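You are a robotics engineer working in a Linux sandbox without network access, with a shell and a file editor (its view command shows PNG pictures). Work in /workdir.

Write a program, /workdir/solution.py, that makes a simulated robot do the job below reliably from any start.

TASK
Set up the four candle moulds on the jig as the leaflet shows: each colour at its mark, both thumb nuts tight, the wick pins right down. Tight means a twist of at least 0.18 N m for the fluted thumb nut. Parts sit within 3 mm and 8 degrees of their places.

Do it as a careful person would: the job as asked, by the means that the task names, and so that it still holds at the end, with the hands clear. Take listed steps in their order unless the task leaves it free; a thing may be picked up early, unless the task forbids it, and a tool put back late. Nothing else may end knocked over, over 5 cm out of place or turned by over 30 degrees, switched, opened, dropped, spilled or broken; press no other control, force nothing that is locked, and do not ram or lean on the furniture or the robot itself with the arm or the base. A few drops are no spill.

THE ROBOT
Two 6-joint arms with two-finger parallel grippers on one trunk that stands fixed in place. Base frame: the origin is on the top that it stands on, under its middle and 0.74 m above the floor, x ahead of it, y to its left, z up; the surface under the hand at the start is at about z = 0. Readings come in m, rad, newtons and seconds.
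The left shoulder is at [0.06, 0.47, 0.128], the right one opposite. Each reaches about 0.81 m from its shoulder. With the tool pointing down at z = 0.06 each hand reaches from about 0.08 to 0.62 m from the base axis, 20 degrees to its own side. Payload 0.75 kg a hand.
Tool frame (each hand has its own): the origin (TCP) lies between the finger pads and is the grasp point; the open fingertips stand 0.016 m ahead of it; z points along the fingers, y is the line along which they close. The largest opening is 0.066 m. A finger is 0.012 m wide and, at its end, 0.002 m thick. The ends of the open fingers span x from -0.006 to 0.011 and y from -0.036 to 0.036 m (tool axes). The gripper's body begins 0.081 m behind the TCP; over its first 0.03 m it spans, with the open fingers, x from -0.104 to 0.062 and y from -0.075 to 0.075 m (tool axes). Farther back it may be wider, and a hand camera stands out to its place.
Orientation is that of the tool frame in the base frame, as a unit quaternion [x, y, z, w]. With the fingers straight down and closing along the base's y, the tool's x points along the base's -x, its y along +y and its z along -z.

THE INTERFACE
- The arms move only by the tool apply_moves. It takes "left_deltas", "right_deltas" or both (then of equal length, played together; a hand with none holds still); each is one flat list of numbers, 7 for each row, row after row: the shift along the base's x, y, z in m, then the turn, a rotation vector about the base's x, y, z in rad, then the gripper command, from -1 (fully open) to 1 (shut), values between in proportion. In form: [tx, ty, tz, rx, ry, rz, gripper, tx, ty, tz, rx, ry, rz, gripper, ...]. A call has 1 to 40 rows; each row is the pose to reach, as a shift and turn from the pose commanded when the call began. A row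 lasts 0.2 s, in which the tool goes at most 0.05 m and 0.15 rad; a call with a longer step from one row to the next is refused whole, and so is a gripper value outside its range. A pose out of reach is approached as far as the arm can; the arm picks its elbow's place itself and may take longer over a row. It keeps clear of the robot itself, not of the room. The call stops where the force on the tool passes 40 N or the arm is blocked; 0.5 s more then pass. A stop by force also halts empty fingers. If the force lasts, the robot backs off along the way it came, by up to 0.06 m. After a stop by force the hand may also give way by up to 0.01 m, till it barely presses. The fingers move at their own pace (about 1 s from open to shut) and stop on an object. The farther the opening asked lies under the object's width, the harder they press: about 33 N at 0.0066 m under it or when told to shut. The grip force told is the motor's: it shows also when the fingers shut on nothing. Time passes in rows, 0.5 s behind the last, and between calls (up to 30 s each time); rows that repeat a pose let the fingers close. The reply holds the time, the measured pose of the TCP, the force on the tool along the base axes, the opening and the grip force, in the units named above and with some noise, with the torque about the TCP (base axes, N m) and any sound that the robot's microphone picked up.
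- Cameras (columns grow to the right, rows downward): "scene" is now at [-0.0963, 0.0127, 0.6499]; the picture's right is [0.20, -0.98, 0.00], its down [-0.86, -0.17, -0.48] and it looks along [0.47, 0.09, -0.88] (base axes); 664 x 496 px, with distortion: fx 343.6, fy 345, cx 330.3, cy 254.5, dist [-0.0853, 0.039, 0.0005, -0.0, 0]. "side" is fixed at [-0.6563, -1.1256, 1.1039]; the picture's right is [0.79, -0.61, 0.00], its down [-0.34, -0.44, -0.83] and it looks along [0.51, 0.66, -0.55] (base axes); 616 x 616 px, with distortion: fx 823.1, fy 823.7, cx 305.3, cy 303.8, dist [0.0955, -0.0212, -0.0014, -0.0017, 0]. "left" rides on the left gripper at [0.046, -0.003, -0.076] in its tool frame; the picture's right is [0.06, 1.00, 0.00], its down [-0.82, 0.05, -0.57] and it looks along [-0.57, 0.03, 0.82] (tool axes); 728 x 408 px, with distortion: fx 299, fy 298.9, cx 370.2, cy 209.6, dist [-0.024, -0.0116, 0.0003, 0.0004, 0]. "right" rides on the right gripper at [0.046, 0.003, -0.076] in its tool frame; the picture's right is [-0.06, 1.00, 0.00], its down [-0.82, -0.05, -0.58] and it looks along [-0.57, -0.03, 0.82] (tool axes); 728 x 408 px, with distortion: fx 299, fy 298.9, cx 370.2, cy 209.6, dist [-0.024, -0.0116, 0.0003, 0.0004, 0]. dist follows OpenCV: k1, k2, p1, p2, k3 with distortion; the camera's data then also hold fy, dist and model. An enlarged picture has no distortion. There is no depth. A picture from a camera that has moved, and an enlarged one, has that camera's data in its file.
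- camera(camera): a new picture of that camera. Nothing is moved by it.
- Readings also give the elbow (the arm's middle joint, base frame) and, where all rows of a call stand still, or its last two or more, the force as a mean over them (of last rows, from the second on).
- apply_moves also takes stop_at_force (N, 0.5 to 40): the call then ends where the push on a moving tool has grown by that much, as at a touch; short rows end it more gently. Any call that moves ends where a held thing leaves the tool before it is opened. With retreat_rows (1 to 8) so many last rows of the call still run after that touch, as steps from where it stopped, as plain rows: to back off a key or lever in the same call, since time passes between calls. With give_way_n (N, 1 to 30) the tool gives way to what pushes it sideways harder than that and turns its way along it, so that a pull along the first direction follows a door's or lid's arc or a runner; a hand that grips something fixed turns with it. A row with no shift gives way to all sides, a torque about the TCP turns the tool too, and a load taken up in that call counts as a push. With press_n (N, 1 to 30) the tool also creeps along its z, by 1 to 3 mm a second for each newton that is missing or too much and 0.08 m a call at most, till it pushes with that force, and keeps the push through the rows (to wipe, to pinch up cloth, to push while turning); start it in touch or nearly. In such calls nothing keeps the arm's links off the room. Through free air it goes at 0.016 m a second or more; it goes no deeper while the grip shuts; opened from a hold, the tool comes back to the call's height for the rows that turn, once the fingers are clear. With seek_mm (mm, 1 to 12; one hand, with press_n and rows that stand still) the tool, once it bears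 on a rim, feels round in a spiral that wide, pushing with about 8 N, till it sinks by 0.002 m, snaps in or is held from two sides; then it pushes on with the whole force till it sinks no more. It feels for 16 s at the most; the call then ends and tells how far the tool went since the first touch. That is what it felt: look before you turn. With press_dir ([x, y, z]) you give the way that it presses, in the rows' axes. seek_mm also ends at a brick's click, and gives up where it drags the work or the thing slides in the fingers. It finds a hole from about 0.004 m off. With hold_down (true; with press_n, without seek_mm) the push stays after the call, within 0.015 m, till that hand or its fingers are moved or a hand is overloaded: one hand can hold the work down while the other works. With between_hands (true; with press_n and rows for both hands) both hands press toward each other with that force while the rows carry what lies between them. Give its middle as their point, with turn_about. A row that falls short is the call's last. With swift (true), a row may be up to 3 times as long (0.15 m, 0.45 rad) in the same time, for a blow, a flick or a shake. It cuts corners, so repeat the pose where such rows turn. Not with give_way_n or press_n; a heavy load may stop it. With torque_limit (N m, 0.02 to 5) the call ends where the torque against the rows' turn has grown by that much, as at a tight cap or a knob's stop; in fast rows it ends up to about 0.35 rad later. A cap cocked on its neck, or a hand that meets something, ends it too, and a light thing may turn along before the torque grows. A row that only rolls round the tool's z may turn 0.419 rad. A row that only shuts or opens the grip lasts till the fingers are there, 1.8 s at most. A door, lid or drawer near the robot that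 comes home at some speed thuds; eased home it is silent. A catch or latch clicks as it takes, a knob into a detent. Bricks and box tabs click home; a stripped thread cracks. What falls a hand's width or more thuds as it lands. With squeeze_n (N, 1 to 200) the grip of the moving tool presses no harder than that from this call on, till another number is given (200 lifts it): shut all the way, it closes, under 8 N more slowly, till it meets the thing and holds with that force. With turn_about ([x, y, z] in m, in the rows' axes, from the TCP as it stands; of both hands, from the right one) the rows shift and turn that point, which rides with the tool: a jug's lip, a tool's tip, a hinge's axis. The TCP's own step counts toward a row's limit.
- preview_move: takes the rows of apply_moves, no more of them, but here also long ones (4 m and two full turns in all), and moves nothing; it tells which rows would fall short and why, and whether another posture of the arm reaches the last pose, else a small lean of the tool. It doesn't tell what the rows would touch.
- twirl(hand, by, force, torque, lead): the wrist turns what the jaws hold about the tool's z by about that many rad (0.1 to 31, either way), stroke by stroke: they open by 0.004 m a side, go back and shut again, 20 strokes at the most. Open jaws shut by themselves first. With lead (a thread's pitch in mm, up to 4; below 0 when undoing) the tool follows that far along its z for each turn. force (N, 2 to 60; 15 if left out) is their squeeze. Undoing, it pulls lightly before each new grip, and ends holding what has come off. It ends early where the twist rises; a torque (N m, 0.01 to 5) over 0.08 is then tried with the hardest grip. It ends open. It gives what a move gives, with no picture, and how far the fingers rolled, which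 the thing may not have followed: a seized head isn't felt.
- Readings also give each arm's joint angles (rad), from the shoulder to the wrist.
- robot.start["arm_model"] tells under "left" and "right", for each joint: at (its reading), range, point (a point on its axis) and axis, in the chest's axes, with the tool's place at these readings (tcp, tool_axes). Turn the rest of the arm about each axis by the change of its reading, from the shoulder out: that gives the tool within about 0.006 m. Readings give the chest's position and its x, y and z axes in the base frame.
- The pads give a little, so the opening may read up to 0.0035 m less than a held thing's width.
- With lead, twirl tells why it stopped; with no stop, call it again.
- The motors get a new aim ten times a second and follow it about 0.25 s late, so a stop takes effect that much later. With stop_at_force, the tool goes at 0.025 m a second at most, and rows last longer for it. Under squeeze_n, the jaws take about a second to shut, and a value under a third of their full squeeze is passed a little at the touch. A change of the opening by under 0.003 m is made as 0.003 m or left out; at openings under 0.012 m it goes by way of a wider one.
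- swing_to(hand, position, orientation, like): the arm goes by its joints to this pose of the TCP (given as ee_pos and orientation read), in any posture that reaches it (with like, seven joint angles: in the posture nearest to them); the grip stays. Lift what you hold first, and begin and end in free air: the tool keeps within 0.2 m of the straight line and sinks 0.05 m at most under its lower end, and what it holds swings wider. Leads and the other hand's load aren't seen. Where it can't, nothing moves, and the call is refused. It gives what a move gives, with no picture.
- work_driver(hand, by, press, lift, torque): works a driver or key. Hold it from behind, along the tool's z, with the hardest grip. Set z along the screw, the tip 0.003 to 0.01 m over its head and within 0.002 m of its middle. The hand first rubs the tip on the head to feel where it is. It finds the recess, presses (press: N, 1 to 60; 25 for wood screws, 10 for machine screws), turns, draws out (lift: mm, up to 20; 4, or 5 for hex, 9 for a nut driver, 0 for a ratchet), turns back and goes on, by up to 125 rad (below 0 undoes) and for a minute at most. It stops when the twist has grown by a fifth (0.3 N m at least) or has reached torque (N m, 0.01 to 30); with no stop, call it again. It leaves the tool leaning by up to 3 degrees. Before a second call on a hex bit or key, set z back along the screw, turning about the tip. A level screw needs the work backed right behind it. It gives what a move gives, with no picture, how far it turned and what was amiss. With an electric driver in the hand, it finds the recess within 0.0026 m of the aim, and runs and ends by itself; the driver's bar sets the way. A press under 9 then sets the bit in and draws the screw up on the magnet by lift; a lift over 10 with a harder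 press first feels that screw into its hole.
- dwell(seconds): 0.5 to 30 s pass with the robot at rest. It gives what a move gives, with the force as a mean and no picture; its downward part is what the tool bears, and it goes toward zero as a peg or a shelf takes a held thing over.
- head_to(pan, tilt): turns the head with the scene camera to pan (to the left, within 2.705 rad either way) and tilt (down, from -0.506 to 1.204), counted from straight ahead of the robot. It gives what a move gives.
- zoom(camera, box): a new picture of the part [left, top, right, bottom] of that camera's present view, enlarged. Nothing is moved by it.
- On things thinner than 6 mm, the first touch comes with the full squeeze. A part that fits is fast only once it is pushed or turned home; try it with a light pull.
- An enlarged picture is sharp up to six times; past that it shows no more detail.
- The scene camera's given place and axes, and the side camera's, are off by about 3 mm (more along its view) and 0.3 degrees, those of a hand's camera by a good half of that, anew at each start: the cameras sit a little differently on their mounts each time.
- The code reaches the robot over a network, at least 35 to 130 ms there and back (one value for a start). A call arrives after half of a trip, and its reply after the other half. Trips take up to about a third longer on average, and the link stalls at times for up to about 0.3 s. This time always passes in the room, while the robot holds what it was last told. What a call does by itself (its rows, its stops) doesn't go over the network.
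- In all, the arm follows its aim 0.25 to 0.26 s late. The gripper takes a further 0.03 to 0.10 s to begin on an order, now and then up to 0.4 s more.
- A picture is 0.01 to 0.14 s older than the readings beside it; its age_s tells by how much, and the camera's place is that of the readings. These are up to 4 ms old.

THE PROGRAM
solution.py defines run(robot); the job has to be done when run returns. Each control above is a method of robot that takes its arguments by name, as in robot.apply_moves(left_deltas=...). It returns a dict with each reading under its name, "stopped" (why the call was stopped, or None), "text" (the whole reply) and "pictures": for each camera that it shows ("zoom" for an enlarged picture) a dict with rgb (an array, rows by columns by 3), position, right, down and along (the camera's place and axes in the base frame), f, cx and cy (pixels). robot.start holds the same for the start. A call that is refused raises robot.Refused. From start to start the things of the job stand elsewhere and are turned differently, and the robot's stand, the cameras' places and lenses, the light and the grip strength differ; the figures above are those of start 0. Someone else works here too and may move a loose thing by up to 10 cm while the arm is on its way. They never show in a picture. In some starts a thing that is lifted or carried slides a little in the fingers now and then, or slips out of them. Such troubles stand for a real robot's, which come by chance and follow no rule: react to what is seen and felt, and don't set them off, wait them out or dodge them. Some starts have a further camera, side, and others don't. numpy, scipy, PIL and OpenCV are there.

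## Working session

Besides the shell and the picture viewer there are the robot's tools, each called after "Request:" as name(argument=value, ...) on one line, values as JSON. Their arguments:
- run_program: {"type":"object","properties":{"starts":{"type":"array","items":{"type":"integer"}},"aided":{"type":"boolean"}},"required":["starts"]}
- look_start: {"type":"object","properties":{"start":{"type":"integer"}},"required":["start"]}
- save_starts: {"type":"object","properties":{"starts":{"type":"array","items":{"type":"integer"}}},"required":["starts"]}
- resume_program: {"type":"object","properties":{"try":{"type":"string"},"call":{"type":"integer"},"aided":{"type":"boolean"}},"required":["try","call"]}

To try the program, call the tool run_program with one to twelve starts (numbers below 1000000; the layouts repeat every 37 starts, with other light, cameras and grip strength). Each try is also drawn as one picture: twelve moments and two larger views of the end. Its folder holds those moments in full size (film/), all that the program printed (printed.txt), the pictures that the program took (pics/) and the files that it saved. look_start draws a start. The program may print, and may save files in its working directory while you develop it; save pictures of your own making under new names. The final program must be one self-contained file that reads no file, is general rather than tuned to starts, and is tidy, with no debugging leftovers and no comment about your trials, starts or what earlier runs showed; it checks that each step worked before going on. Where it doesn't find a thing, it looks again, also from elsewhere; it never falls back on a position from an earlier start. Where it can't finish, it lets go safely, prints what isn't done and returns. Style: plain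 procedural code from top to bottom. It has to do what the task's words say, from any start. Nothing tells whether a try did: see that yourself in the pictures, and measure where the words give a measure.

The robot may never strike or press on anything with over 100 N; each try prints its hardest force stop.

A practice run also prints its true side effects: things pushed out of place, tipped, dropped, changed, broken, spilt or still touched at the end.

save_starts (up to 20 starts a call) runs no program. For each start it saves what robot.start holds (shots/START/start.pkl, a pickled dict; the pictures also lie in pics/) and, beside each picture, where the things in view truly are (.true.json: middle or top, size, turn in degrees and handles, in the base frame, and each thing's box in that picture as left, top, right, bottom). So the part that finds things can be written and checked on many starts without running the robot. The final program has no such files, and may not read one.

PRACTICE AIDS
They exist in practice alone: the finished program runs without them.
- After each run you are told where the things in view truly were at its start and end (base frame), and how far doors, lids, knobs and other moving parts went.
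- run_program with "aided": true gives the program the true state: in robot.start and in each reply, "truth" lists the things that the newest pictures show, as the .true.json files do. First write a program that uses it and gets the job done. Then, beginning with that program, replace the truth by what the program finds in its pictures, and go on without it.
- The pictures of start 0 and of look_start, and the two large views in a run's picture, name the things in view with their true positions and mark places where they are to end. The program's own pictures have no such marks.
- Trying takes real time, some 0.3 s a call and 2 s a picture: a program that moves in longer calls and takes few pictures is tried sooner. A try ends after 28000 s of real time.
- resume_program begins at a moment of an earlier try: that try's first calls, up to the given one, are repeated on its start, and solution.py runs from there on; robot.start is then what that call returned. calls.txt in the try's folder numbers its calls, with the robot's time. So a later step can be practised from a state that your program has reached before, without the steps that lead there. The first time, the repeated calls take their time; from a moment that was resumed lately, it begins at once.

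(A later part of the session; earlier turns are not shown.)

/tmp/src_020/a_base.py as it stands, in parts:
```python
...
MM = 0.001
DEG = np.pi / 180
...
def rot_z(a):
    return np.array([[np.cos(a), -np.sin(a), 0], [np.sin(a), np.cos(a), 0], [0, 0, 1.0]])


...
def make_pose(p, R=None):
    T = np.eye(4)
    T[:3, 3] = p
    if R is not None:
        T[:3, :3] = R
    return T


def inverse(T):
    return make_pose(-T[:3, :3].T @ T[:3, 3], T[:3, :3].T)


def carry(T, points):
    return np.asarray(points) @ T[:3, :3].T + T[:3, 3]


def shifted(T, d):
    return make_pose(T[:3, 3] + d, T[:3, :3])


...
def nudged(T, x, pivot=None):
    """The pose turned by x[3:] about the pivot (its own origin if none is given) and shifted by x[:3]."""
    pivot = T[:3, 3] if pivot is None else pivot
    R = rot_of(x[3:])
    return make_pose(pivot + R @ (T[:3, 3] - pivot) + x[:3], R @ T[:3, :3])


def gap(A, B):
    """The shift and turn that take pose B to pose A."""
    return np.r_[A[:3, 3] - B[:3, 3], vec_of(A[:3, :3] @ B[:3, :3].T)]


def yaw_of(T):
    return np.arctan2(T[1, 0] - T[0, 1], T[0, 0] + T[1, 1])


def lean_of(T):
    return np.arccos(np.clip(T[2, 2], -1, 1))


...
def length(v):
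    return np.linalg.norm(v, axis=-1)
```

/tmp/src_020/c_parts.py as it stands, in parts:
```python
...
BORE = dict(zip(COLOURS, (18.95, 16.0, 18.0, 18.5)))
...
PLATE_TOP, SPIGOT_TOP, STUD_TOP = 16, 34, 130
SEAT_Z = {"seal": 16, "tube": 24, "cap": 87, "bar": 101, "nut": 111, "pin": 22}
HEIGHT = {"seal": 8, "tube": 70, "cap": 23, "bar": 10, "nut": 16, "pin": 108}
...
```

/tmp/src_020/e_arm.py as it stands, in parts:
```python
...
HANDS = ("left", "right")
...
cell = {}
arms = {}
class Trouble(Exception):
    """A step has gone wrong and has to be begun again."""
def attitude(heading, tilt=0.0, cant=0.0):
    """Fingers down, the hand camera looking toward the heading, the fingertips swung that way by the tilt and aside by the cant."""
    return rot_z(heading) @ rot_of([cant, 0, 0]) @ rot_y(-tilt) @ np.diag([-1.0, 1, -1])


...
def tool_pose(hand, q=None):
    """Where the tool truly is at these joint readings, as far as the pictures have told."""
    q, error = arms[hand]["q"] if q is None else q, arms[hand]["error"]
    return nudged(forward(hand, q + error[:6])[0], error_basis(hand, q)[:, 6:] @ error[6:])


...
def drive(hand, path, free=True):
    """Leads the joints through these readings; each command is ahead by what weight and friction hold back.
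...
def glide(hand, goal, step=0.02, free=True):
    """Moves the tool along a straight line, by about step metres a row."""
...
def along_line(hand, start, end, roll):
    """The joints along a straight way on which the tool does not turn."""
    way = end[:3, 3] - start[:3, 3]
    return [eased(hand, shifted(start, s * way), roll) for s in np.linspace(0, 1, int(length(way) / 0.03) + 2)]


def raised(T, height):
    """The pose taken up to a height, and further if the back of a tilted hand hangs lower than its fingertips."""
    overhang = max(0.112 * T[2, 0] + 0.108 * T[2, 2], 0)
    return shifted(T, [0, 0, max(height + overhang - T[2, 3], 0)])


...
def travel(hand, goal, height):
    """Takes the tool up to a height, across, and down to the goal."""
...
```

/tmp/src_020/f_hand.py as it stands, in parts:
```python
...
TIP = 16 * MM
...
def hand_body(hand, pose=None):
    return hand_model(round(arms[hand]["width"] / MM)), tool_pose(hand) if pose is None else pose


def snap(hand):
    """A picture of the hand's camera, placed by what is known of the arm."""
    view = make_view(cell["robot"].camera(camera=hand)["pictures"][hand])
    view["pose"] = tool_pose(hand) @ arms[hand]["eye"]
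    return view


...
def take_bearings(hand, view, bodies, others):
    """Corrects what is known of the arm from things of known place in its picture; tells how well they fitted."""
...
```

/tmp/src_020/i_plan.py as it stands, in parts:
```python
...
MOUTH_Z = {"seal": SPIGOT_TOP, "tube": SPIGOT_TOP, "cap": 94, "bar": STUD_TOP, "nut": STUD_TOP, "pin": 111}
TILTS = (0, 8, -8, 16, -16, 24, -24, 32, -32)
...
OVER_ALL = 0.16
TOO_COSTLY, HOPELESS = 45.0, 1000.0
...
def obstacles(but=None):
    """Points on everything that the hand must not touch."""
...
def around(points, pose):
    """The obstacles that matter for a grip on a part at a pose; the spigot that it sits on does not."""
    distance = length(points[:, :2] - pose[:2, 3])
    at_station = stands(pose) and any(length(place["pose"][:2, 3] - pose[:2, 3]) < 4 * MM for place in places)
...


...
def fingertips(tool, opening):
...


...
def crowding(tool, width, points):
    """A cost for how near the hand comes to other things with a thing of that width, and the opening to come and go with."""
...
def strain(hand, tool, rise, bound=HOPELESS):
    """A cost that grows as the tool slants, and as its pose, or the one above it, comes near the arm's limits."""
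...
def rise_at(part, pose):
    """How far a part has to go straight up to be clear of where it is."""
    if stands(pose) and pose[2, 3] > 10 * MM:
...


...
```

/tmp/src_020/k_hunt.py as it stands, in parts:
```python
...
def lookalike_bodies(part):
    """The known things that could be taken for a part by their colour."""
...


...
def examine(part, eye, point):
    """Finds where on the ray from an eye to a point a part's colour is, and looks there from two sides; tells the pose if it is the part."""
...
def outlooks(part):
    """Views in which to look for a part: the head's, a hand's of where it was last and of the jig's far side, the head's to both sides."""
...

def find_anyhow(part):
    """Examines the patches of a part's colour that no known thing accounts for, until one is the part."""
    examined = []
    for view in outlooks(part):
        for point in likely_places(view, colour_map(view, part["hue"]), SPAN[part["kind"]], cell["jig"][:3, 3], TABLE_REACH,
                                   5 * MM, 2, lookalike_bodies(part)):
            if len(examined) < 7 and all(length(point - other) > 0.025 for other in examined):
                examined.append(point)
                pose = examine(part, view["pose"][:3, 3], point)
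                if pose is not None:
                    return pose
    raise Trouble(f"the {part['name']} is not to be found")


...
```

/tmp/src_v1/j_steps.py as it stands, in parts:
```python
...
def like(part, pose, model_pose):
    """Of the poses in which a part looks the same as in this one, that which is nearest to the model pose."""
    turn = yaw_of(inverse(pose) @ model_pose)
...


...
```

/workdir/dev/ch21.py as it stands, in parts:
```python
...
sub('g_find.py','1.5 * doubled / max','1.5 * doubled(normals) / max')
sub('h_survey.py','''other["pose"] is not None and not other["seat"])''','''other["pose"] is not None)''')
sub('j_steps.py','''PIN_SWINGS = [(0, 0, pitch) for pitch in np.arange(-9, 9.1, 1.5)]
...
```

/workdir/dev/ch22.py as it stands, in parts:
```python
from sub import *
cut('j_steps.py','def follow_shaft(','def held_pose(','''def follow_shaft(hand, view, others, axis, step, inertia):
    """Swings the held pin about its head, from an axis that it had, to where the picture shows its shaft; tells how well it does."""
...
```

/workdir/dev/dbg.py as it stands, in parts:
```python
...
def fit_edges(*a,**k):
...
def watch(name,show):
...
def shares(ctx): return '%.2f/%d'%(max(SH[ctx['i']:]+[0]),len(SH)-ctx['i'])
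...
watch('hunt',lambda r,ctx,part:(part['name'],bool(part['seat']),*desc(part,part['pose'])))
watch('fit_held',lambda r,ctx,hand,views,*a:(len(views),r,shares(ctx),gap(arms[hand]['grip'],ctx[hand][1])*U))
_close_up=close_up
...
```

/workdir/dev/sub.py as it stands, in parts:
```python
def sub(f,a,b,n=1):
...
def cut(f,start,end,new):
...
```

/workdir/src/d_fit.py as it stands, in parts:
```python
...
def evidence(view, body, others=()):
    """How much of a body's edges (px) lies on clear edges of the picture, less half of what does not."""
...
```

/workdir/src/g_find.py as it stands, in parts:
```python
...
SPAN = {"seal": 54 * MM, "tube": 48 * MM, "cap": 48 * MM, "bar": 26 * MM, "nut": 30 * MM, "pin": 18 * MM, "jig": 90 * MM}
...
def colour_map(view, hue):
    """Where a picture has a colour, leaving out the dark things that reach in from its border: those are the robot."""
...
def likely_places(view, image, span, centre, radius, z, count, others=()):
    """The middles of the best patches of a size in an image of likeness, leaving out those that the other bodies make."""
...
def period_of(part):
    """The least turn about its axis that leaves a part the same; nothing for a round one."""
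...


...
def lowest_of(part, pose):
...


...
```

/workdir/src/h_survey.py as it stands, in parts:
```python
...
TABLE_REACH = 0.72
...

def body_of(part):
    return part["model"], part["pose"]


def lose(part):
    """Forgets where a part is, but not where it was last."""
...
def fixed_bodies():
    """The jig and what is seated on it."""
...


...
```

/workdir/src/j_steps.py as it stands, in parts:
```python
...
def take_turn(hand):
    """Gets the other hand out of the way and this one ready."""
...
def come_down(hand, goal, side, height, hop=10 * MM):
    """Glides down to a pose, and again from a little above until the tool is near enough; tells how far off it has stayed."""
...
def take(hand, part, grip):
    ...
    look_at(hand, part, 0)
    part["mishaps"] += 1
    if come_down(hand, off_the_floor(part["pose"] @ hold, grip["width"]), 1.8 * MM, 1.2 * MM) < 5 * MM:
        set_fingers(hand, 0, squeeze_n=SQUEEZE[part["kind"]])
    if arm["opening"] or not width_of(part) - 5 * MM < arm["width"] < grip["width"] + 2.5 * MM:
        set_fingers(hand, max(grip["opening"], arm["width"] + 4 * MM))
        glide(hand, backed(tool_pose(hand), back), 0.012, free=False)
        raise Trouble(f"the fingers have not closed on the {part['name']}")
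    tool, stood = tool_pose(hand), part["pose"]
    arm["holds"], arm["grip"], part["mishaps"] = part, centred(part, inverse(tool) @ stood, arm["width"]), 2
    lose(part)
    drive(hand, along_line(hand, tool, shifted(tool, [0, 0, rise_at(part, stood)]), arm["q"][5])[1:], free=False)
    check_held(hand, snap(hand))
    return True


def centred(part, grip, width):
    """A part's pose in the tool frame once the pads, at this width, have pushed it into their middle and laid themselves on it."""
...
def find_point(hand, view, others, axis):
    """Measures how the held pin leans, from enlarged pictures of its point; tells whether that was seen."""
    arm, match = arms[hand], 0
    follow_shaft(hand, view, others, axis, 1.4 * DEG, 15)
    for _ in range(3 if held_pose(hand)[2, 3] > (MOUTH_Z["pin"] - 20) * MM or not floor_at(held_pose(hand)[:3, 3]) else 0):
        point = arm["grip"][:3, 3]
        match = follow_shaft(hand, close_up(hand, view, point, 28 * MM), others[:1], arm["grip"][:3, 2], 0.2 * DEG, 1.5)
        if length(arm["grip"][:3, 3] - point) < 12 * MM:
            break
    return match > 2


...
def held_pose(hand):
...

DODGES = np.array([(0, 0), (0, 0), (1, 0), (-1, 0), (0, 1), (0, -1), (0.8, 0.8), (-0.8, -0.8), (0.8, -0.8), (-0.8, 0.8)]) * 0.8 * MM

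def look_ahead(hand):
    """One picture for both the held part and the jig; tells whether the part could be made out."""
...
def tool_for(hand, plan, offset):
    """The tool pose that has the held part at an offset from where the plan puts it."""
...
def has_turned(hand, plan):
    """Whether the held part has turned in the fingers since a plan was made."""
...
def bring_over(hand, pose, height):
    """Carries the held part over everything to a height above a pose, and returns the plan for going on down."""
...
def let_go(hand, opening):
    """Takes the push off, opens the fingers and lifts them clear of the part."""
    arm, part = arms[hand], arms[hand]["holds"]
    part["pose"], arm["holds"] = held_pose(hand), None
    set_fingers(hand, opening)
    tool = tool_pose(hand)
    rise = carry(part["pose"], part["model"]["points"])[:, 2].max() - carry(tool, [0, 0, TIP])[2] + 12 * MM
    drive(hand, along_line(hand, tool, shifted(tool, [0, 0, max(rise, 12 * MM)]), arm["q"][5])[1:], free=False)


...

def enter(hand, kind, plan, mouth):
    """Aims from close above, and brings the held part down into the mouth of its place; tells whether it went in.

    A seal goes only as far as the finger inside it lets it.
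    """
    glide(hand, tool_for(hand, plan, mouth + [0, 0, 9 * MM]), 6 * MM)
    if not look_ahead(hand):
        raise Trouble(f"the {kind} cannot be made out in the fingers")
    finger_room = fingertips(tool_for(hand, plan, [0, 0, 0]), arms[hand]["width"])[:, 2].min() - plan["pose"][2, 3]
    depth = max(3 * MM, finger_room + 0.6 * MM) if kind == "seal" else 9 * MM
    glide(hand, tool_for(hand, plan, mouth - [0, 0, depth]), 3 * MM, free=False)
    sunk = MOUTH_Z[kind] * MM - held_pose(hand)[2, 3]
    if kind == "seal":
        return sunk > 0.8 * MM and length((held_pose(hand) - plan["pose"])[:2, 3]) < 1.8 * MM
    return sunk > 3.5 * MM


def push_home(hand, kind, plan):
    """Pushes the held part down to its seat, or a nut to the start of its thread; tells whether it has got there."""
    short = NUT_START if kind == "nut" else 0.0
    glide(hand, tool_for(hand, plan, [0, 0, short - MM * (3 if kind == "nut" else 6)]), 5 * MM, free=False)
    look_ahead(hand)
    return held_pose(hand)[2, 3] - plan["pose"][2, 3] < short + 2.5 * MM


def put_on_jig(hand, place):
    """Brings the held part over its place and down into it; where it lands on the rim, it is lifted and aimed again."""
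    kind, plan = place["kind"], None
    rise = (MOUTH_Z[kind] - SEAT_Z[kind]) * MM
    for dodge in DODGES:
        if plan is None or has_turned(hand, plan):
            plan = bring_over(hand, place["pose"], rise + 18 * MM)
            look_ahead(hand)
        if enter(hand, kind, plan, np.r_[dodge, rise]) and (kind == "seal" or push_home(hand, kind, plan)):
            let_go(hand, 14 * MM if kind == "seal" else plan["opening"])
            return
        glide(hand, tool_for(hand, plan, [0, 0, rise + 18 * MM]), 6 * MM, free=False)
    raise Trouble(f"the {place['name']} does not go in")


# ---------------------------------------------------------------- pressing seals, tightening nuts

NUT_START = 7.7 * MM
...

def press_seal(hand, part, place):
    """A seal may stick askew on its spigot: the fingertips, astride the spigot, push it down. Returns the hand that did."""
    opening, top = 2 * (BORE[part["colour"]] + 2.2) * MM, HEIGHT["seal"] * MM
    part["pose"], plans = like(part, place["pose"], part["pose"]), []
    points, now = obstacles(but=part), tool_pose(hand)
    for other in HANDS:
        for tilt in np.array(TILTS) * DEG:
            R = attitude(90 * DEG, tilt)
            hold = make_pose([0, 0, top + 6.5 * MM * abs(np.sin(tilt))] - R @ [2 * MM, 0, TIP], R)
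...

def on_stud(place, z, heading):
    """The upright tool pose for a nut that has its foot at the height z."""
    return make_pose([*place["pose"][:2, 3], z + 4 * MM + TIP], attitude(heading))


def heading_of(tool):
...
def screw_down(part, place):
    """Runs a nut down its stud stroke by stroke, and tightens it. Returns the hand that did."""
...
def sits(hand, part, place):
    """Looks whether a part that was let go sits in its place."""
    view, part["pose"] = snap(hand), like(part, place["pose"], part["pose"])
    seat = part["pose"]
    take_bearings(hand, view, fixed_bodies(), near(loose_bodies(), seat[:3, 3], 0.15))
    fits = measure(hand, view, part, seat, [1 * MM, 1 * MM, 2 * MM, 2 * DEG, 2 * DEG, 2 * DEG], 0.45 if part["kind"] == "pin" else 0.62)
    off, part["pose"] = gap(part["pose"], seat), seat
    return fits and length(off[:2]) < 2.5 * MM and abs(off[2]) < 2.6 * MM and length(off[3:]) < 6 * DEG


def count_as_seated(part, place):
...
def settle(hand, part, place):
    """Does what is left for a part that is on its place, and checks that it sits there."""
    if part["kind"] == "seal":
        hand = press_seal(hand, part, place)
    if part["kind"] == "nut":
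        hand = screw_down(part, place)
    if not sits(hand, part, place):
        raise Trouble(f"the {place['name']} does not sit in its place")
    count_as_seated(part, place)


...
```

```bash
cd /workdir/dev; cat > ch23.py <<'E'
from sub import *
sub('j_steps.py','return match > 2','return match > 1.5')
cut('j_steps.py','def enter(','# ---------------------------------------------------------------- pressing seals','''def enter(hand, kind, plan, mouth):
    """Aims from close above, and brings the held part down into the mouth of its place; tells whether it went in.

    A seal goes only as far as the finger inside it lets it. A nut that lands on its stud's rim turns in the fingers.
    """
    glide(hand, tool_for(hand, plan, mouth + [0, 0, 9 * MM]), 6 * MM)
    if not look_ahead(hand):
        raise Trouble(f"the {kind} cannot be made out in the fingers")
    if has_turned(hand, plan):
        return False
    come_down(hand, tool_for(hand, plan, mouth + [0, 0, 3.5 * MM]), (0.7 if kind == "nut" else 1.4) * MM, 2 * MM, 6 * MM)
    finger_room = fingertips(tool_for(hand, plan, [0, 0, 0]), arms[hand]["width"])[:, 2].min() - plan["pose"][2, 3]
    depth = {"seal": max(3 * MM, finger_room + 0.6 * MM), "nut": 7 * MM}.get(kind, 9 * MM)
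    glide(hand, tool_for(hand, plan, mouth - [0, 0, depth]), 3 * MM, free=False)
    if kind == "nut":
        look_ahead(hand)
    sunk = MOUTH_Z[kind] * MM - held_pose(hand)[2, 3]
    if kind == "seal":
        return sunk > 0.8 * MM and length((held_pose(hand) - plan["pose"])[:2, 3]) < 1.8 * MM
    return sunk > 3 * MM and not has_turned(hand, plan)


def push_home(hand, kind, plan):
    """Pushes the held part down to its seat, or a nut to the start of its thread; tells whether it has got there.

    A pin that is all but home can be pressed down afterwards.
    """
    short = NUT_START if kind == "nut" else 0.0
    glide(hand, tool_for(hand, plan, [0, 0, short - MM * (3 if kind == "nut" else 6)]), 5 * MM, free=False)
    look_ahead(hand)
    return held_pose(hand)[2, 3] - plan["pose"][2, 3] < short + (12 if kind == "pin" else 2.5) * MM


def put_on_jig(hand, place):
    """Brings the held part over its place and down into it; where it lands on the rim, it is lifted and aimed again."""
    kind, plan = place["kind"], None
    rise = (MOUTH_Z[kind] - SEAT_Z[kind]) * MM
    for dodge in DODGES:
        if kind != "pin" and abs(arms[hand]["grip"][2, 2]) < np.cos(42 * DEG):
            raise Trouble(f"the {kind} has turned too far in the fingers")
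        if plan is None or has_turned(hand, plan):
            plan = bring_over(hand, place["pose"], rise + 18 * MM)
        elif enter(hand, kind, plan, np.r_[dodge, rise]) and (kind == "seal" or push_home(hand, kind, plan)):
            let_go(hand, 14 * MM if kind == "seal" else plan["opening"])
            return
        else:
            lift(hand, max((MOUTH_Z[kind] + 18) * MM - lowest_of(arms[hand]["holds"], held_pose(hand)), 3 * MM))
        look_ahead(hand)
    raise Trouble(f"the {place['name']} does not go in")


''')
sub('j_steps.py','[(0, 0), (0, 0), (1, 0),','[(0, 0), (0, 0), (0, 0), (0, 0), (1, 0),')
sub('j_steps.py','''    tool = tool_pose(hand)
    rise = carry(part["pose"], part["model"]["points"])[:, 2].max() - carry(tool, [0, 0, TIP])[2] + 12 * MM
    drive(hand, along_line(hand, tool, shifted(tool, [0, 0, max(rise, 12 * MM)]), arm["q"][5])[1:], free=False)
''','''    lift(hand, max(carry(part["pose"], part["model"]["points"])[:, 2].max() - carry(tool_pose(hand), [0, 0, TIP])[2], 0) + 12 * MM)
''')
sub('j_steps.py','''    tool, stood = tool_pose(hand), part["pose"]
    arm["holds"], arm["grip"], part["mishaps"] = part, centred(part, inverse(tool) @ stood, arm["width"]), 2
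    lose(part)
    drive(hand, along_line(hand, tool, shifted(tool, [0, 0, rise_at(part, stood)]), arm["q"][5])[1:], free=False)
''','''    rise = rise_at(part, part["pose"])
    arm["holds"], arm["grip"], part["mishaps"] = part, centred(part, inverse(tool_pose(hand)) @ part["pose"], arm["width"]), 2
    lose(part)
    lift(hand, rise)
''')
sub('e_arm.py','def raised(T, height):','''def lift(hand, rise):
    """Takes the tool straight up from what it may be touching."""
    tool = tool_pose(hand)
    drive(hand, along_line(hand, tool, shifted(tool, [0, 0, rise]), arms[hand]["q"][5])[1:], free=False)


def raised(T, height):''')
sub('j_steps.py','pressing seals, tightening nuts','pressing seals and pins, tightening nuts')
cut('j_steps.py','def press_seal(','def on_stud(','''def hover_over(hand, part, place, point, opening, headings):
    """Takes the fingertips over a point of a part that is on its place; returns the hand, and the tool pose that has them on it."""
    points, now, best = around(obstacles(but=part), place["pose"]), tool_pose(hand), (TOO_COSTLY, None, None)
    for other, tilt, heading in itertools.product(HANDS, np.array(TILTS) * DEG, headings):
        R = attitude(heading, tilt)
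        low = make_pose(point + [0, 0, 6.5 * MM * abs(np.sin(tilt))] - R @ [2 * MM, 0, TIP], R)
        turn = length(gap(low, now)[3:])
        cost = strain(other, low, 28 * MM) + 5 * (other != hand) + 0.5 * turn + (turn > 12 * DEG)
        if cost < best[0]:
            best = min(best, (cost + crowding(low, opening - 10 * MM, points)[0], other, low), key=lambda way: way[0])
    _, other, low = best
    if other is None:
        raise Trouble(f"no hand reaches the {place['name']}")
    take_turn(other)
    arms[other]["opening"], over = opening, shifted(low, [0, 0, 28 * MM])
    if other == hand and length(gap(over, now)[3:]) < 12 * DEG and length(gap(over, now)[:2]) < 0.035:
        glide(other, over)
    else:
        travel(other, over, OVER_ALL + TIP)
    view = snap(other)
    take_bearings(other, view, fixed_bodies(), [body_of(part)])
    return other, low, view


def push_down(hand, low, beyond):
    """Goes down by steps toward somewhat beyond a pose, as long as the tool follows, and up again; tells whether it got to the pose."""
    for height in (16 * MM, 10 * MM, 5 * MM, 0, -beyond):
        glide(hand, shifted(low, [0, 0, height]), 4 * MM, free=False)
        short = tool_pose(hand)[2, 3] - low[2, 3]
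        if short > height + 4.5 * MM:
            break
    glide(hand, shifted(low, [0, 0, 28 * MM]), 8 * MM, free=False)
    return short < 1.8 * MM


def high_side(hand, view, part):
    """The highest point of a seal that sticks askew on its spigot; nothing if it does not."""
    others, best = fixed_bodies() + [hand_body(hand)], (0, part["pose"])
    for rise, lean in ((0, 0), (6, 0), (16, 0), (6, 10), (11, 15), (15, 8)):
        for way in np.arange(0, 360 if lean else 1, 60) * DEG:
            guess = nudged(part["pose"], np.r_[0, 0, rise * MM, lean * DEG * rot_z(way)[:, 0]])
            pose = fit_edges([view], [(part["model"], guess)], [1.5 * MM, 1.5 * MM, 4 * MM, 6 * DEG, 6 * DEG, 2 * DEG], others,
                             reaches=(6, 4, 3, 2, 2))[0] @ guess
            best = max(best, (evidence(view, (part["model"], pose), others), pose), key=lambda fit: fit[0])
    points = carry(best[1], part["model"]["points"])
    askew = lean_of(best[1]) > 9 * DEG and points[:, 2].max() > (SPIGOT_TOP + 2) * MM
    return points[points[:, 2] > points[:, 2].max() - 1 * MM].mean(0) if askew else None


def press_seal(hand, part, place):
    """Pushes a seal down with the fingertips astride its spigot, after righting it if it sticks askew. Returns the hand that did."""
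    part["pose"] = like(part, place["pose"], part["pose"])
    middle, yaw = place["pose"][:3, 3], yaw_of(part["pose"])
    for attempt in range(6):
        hand, low, view = hover_over(hand, part, place, middle + [0, 0, HEIGHT["seal"] * MM], 2 * (BORE[part["colour"]] + 2.2) * MM,
                                     yaw + 90 * DEG + np.arange(0, 6.28, period_of(part) or 15 * DEG))
        high = None if attempt % 2 else high_side(hand, view, part)
        if high is not None:
            point = high[:2] - 1.5 * MM * (high - middle)[:2] / length((high - middle)[:2])
            hand, low, _ = hover_over(hand, part, place, np.r_[point, (SPIGOT_TOP + 1) * MM], 3 * MM,
                                      heading_of(low) + np.arange(0, 360, 30) * DEG)
            push_down(hand, low, 1.5 * MM)
        elif push_down(hand, low, 5 * MM):
            return hand
    raise Trouble(f"the {place['name']} does not go down")


def press_pin(hand, part, place):
    """Pushes a pin right down by its head. Returns the hand that did."""
    hand, low, _ = hover_over(hand, part, place, carry(place["pose"], [0, 0, HEIGHT["pin"] * MM]), 3 * MM, np.arange(0, 360, 30) * DEG)
    push_down(hand, low, 6 * MM)
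    arms[hand]["opening"] = 30 * MM
    lift(hand, 5 * MM)
    return hand


''')
sub('j_steps.py','''abs(off[2]) < 2.6 * MM and''','''abs(off[2]) < (2.6 if part["kind"] == "pin" else 3.6) * MM and''')
sub('j_steps.py','''    if part["kind"] == "nut":
        hand = screw_down(part, place)
''','''    elif part["kind"] == "nut":
        hand = screw_down(part, place)
    elif part["kind"] == "pin" and part["pose"][2, 3] - place["pose"][2, 3] > 2.5 * MM:
        hand = press_pin(hand, part, place)
''')
cut('k_hunt.py','def find_anyhow(',None,'''def clues(part):
    """Where a part may be, as points low on the rays from an eye: on the place where it was last, or at a patch of its colour."""
    for place in places_for(part) if part["last seen"] is not None else ():
        if length((part["last seen"] - place["pose"][:3, 3])[:2]) < 0.025:
            yield place["pose"][:3, 3] + [0, 0, 0.5], place["pose"][:3, 3] * [1, 1, 0] + [0, 0, 5 * MM]
    for view in outlooks(part):
        for point in likely_places(view, colour_map(view, part["hue"]), SPAN[part["kind"]], cell["jig"][:3, 3], TABLE_REACH,
                                   5 * MM, 2, lookalike_bodies(part)):
            yield view["pose"][:3, 3], point


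def find_anyhow(part):
    """Follows the clues until one leads to the part."""
    examined = []
    for eye, point in clues(part):
        if len(examined) < 8 and all(length(point - other) > 0.025 for other in examined):
            examined.append(point)
            pose = examine(part, eye, point)
            if pose is not None:
                return pose
    raise Trouble(f"the {part['name']} is not to be found")


def hunt(part):
    """Finds a part that is missing. If it is on its place it stays there: a nut is screwed on, a seal or a pin pressed down."""
    part["hunts"] += 1
    part["pose"], part["mishaps"] = find_anyhow(part), 1
    rise, lean = {"seal": (21, 30), "nut": (19, 12), "pin": (14, 5)}.get(part["kind"], (0, 0))
    for place in places_for(part):
        off = gap(part["pose"], like(part, place["pose"], part["pose"]))
        if length(off[:2]) < 3 * MM and abs(off[2]) < 2 * MM and length(off[3:]) < 5 * DEG and part["kind"] != "nut":
            count_as_seated(part, place)
        elif length(off[:2]) < 3 * MM and off[2] < rise * MM and length(off[3:]) < lean * DEG:
            part["mishaps"] = 2
            settle(HANDS[int(place["pose"][1, 3] < 0)], part, place)


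''')
sub('h_survey.py','def body_of(part):','''def places_for(part):
    return [place for place in places if place["part"] is None and (place["kind"], place["colour"]) == (part["kind"], part["colour"])]


def body_of(part):''')
s=open('dbg.py').read()
s=s.replace("watch('fit_held',lambda r,ctx,hand,views,*a:(len(views),r,shares(ctx),gap(arms[hand]['grip'],ctx[hand][1])*U))","""watch('follow_shaft',lambda r,ctx,hand,*a:(float(r),gap(arms[hand]['grip'],ctx[hand][1])*U))
watch('high_side',lambda r,ctx,hand,view,part:(None if r is None else (r-part['pose'][:3,3])*1000,)); watch('push_down',lambda r,ctx,*a:(r,)); watch('press_pin',lambda r,ctx,*a:(r,))
watch('hover_over',lambda r,ctx,*a:(r[0],r[1][:3,3]*1000,'tilt',float(-np.arcsin(r[1][2,0])/DEG),'head',float(heading_of(r[1])/DEG)))""")
open('dbg.py','w').write(s)
E
python3 ch23.py; cat build.py; python3 build.py all; python3 lint.py | grep -v "unused local"; bash lg.sh 020_start1 1180 1260 150 | grep -v -e fit_held -e bear | head -40
```

```text
import sys
from ld import src
open('/workdir/solution.py','w').write((src(*sys.argv[1]) if sys.argv[1]!='all' else src())+''.join('\n'+open('/workdir/dev/'+f).read() for f in sys.argv[2:]))
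import py_compile; py_compile.compile('/workdir/solution.py',cfile='/tmp/x.pyc',doraise=True)
unused {'run'}
2362 lines; longest 148
1180 1784 held R 0.95/1 change [0.0 -0.1 -0.0 -0.1 -0.2 0.2] foot [-0.1 -0.1 17.1] axis [0.9 -0.1 -57.2]
1182 1788 held R 0.91/1 change [-0.0 0.1 -0.0 0.0 -0.1 -0.2] foot [-0.1 -0.0 17.0] axis [0.9 -0.0 -57.2]
1182 1788 look_ahead R bar held off [-1.94 1.2 61.2 -0.2 -0.3 -0.1]
1183 1790 bring_over 0.09 tool [286.1 -87.0 118.1] tilt -0.9 head 90.2 q [1.0 0.3 1.3 0.0 1.4 -0.5]
1184 1790 held R 0.92/1 change [-0.0 -0.0 0.0 0.1 -0.0 0.1] foot [-0.1 -0.1 17.0] axis [1.0 0.0 -57.2]
1184 1790 look_ahead R bar held off [-2.04 -0.1 45.6 -0.1 -0.2 -0.3]
1185 1791 glide R moved [0.72 -0.4 -7.2] off [-1.3 -0.5 0.3 -0.2 -0.0 -0.1] F [-1.1, 0.7, 2.2] w 19.4
1186 1791 held R 0.96/1 change [-0.0 -0.0 -0.0 0.1 0.0 0.0] foot [-0.1 -0.1 17.0] axis [0.9 0.2 -57.2]
1186 1791 look_ahead R bar held off [-1.69 -0.5 38.7 -0.3 -0.1 -0.2]
1187 1793 glide R moved [1.35 -0.2 -19.9] off [-0.3 -0.7 -1.2 -0.2 0.0 -0.1] F [1.2, 1.5, 5.1] w 19.4
1187 1793 enter True
1188 1795 glide R moved [0.14 0.8 -17.9] off [-0.2 0.0 6.8 0.4 -0.2 -0.0] F [2.2, 4.5, 19.7] w 19.4
1189 1795 held R 0.94/1 change [0.2 0.0 -0.6 -0. 0.5 -0.0] foot [0.0 -0.1 16.4 ] axis [0.4 0.2 -57.3 ]
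1189 1795 look_ahead R bar held off [0.55 0.0 0.7 -0.1 -0.0 0.1]
1189 1795 push_home True
1191 1797 fing R 32.40 w 32.4 N 0.1 moved [0.1 0.2 0.1 0.1 0.0 -0. ]
1193 1797 measure R bar 0.98/1 arm [0.0 0.0 0. 0.0 0. 0. ] part [286.4 -87.9 101.9] 90.0 0.4
1193 1797 sits True
1206 1806 survey missing ['nut']
1220 1818 look_down_on [379.23 -118.2 5. ] ('right', array([434.1, -208.3, 269.0]))
1224 1824 look_down_on [368.09 -115.6 20. ] ('right', array([225.0, -366.4, 229.3]))
1225 1824 fit_anyhow nut 0.88 point [370.3 -116.1 17. ] [360.2 -115.2 9.7] lean 1.6 low 1.5
1225 1824 examine nut [379.23 -118.2 5. ] [360.2 -115.2 7.9 ] lean 0.0 low -0.2
1225 1824 hunt nut False [360.27 -115.2 7.9 ] lean 0.0 low -0.2
1225 1824 ===== nut -> L nut left 0.43 tilt -0.0 cant 0.0 head 46.3 40.8 at [52.3 74.6 0. ] to [286.1 78.7 111. ]
1231 1842 measure L nut 0.49/1 arm [0.8 -0.1 1.2 -0. -0.0 -0.1] part [52.3 74.6 0. ] -43.6 0.0
1231 1842 measure L nut 0.52/1 arm [0. -0. 0. -0. -0. -0.] part [52.3 74.6 0. ] -43.6 0.0
1231 1842 measure L nut 0.47/1 arm [0. -0. 0. -0. -0. -0.] part [52.3 74.6 0. ] -43.6 0.0
1231 1842 TROUBLE Trouble('the nut is not where it was')
1245 1852 survey missing []
1245 1852 ===== nut -> L nut left 0.79 tilt -8.0 cant 0.0 head 16.1 40.8 at [52.4 74.5 0. ] to [286.1 78.7 111. ]
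1248 1862 measure L nut 0.73/1 arm [-0.2 -0.4 0.5 -0.0 0.0 -0.0] part [53.4 76.2 -0. ] -72.1 0.0
1249 1863 glide L moved [-3.79 1.5 -34.6] off [1.3 0.6 -0.0 0.0 0.3 -0.2] F [-0.1, 1.9, 2.7] w 41.0
1250 1863 measure L nut 0.57/1 arm [-0.0 -0.0 0.4 -0.0 0. -0. ] part [53.6 76.5 -0.1] -72.2 0.0
1251 1865 glide L moved [-3.04 -2.9 -19.2] off [0.6 -1.7 0.4 -0.0 0.0 0. ] F [1.6, -1.6, 3.7] w 41.0
1252 1866 glide L moved [3.11 0.4 5.6] off [2.3 -1.7 -3.8 0.5 0.2 0.2] F [-1.2, -1.7, -6.6] w 41.0
1253 1866 glide L moved [-3.41 -0.5 -5.5] off [0.3 -1.8 0.5 -0.0 0.0 -0.0] F [0.9, -0.7, 5.0] w 41.0
1254 1867 glide L moved [1.78 -0.4 8.8] off [0.7 -2.7 -0.4 0.2 -0.0 0.1] F [-0.6, -0.3, -6.9] w 41.0
1255 1868 glide L moved [-1.61 0.5 -7.6] off [0.4 -1.8 1.7 -0.0 -0.0 -0.2] F [1.3, -1.2, 3.8] w 41.0
1256 1869 glide L moved [3.39 3.3 5.2] off [2.5 1.0 -2.9 0.5 0.1 0.1] F [-0.6, -1.2, -7.2] w 41.0
```

```bash
cd /workdir; ls; ls src dev; wc -l src/* solution.py
```

```text
dev
mont.py
pics
runs
shots
solution.py
src
start0
dev:
a1.py
a2.py
all.pkl
build.py
c1.py
c2.py
cam.py
ch21.py
ch22.py
ch23.py
dbg.py
e1.py
e10.py
e11.py
e2.py
e3.py
e4.py
e5.py
e6.py
e7.py
e8.py
e9.py
f1.py
fake.py
g1.pkl
g1.py
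g2.py
g3.py
g4.py
geo.py
geo2.py
h1.pkl
h1.py
h2.py
j1.py
j2.py
j3.py
j4.py
j5.py
jig.pkl
kin.py
ld.py
lg.sh
lint.py
mkstate.py
mos.py
n1.py
n2.py
n3.py
n4.py
off.py
p1.py
p2.py
p5.py
p6.py
p7.pkl
p7.py
p8.py
p9.py
q1.py
q2.py
q3.py
q4.py
q5.py
q6.py
q7.py
q8.py
q9.py
rec.py
s1.py
s2.py
st.py
sub.py
t1.py
tr.py
tr.sh
v1.py
vol.npz
xlib.py
xmove.py
z1.py
z10.py
z11.py
z12.py
z2.py
z3.py
z4.py
z5.py
z6.py
z7.py
z8.py
z9.py

src:
a_base.py
b_model.py
c_parts.py
d_fit.py
e_arm.py
f_hand.py
g_find.py
h_survey.py
i_plan.py
j_steps.py
k_hunt.py
l_main.py
    93 src/a_base.py
    84 src/b_model.py
    75 src/c_parts.py
   197 src/d_fit.py
   276 src/e_arm.py
   107 src/f_hand.py
   238 src/g_find.py
   223 src/h_survey.py
   252 src/i_plan.py
   569 src/j_steps.py
   178 src/k_hunt.py
    69 src/l_main.py
  2361 solution.py
  4722 total
```

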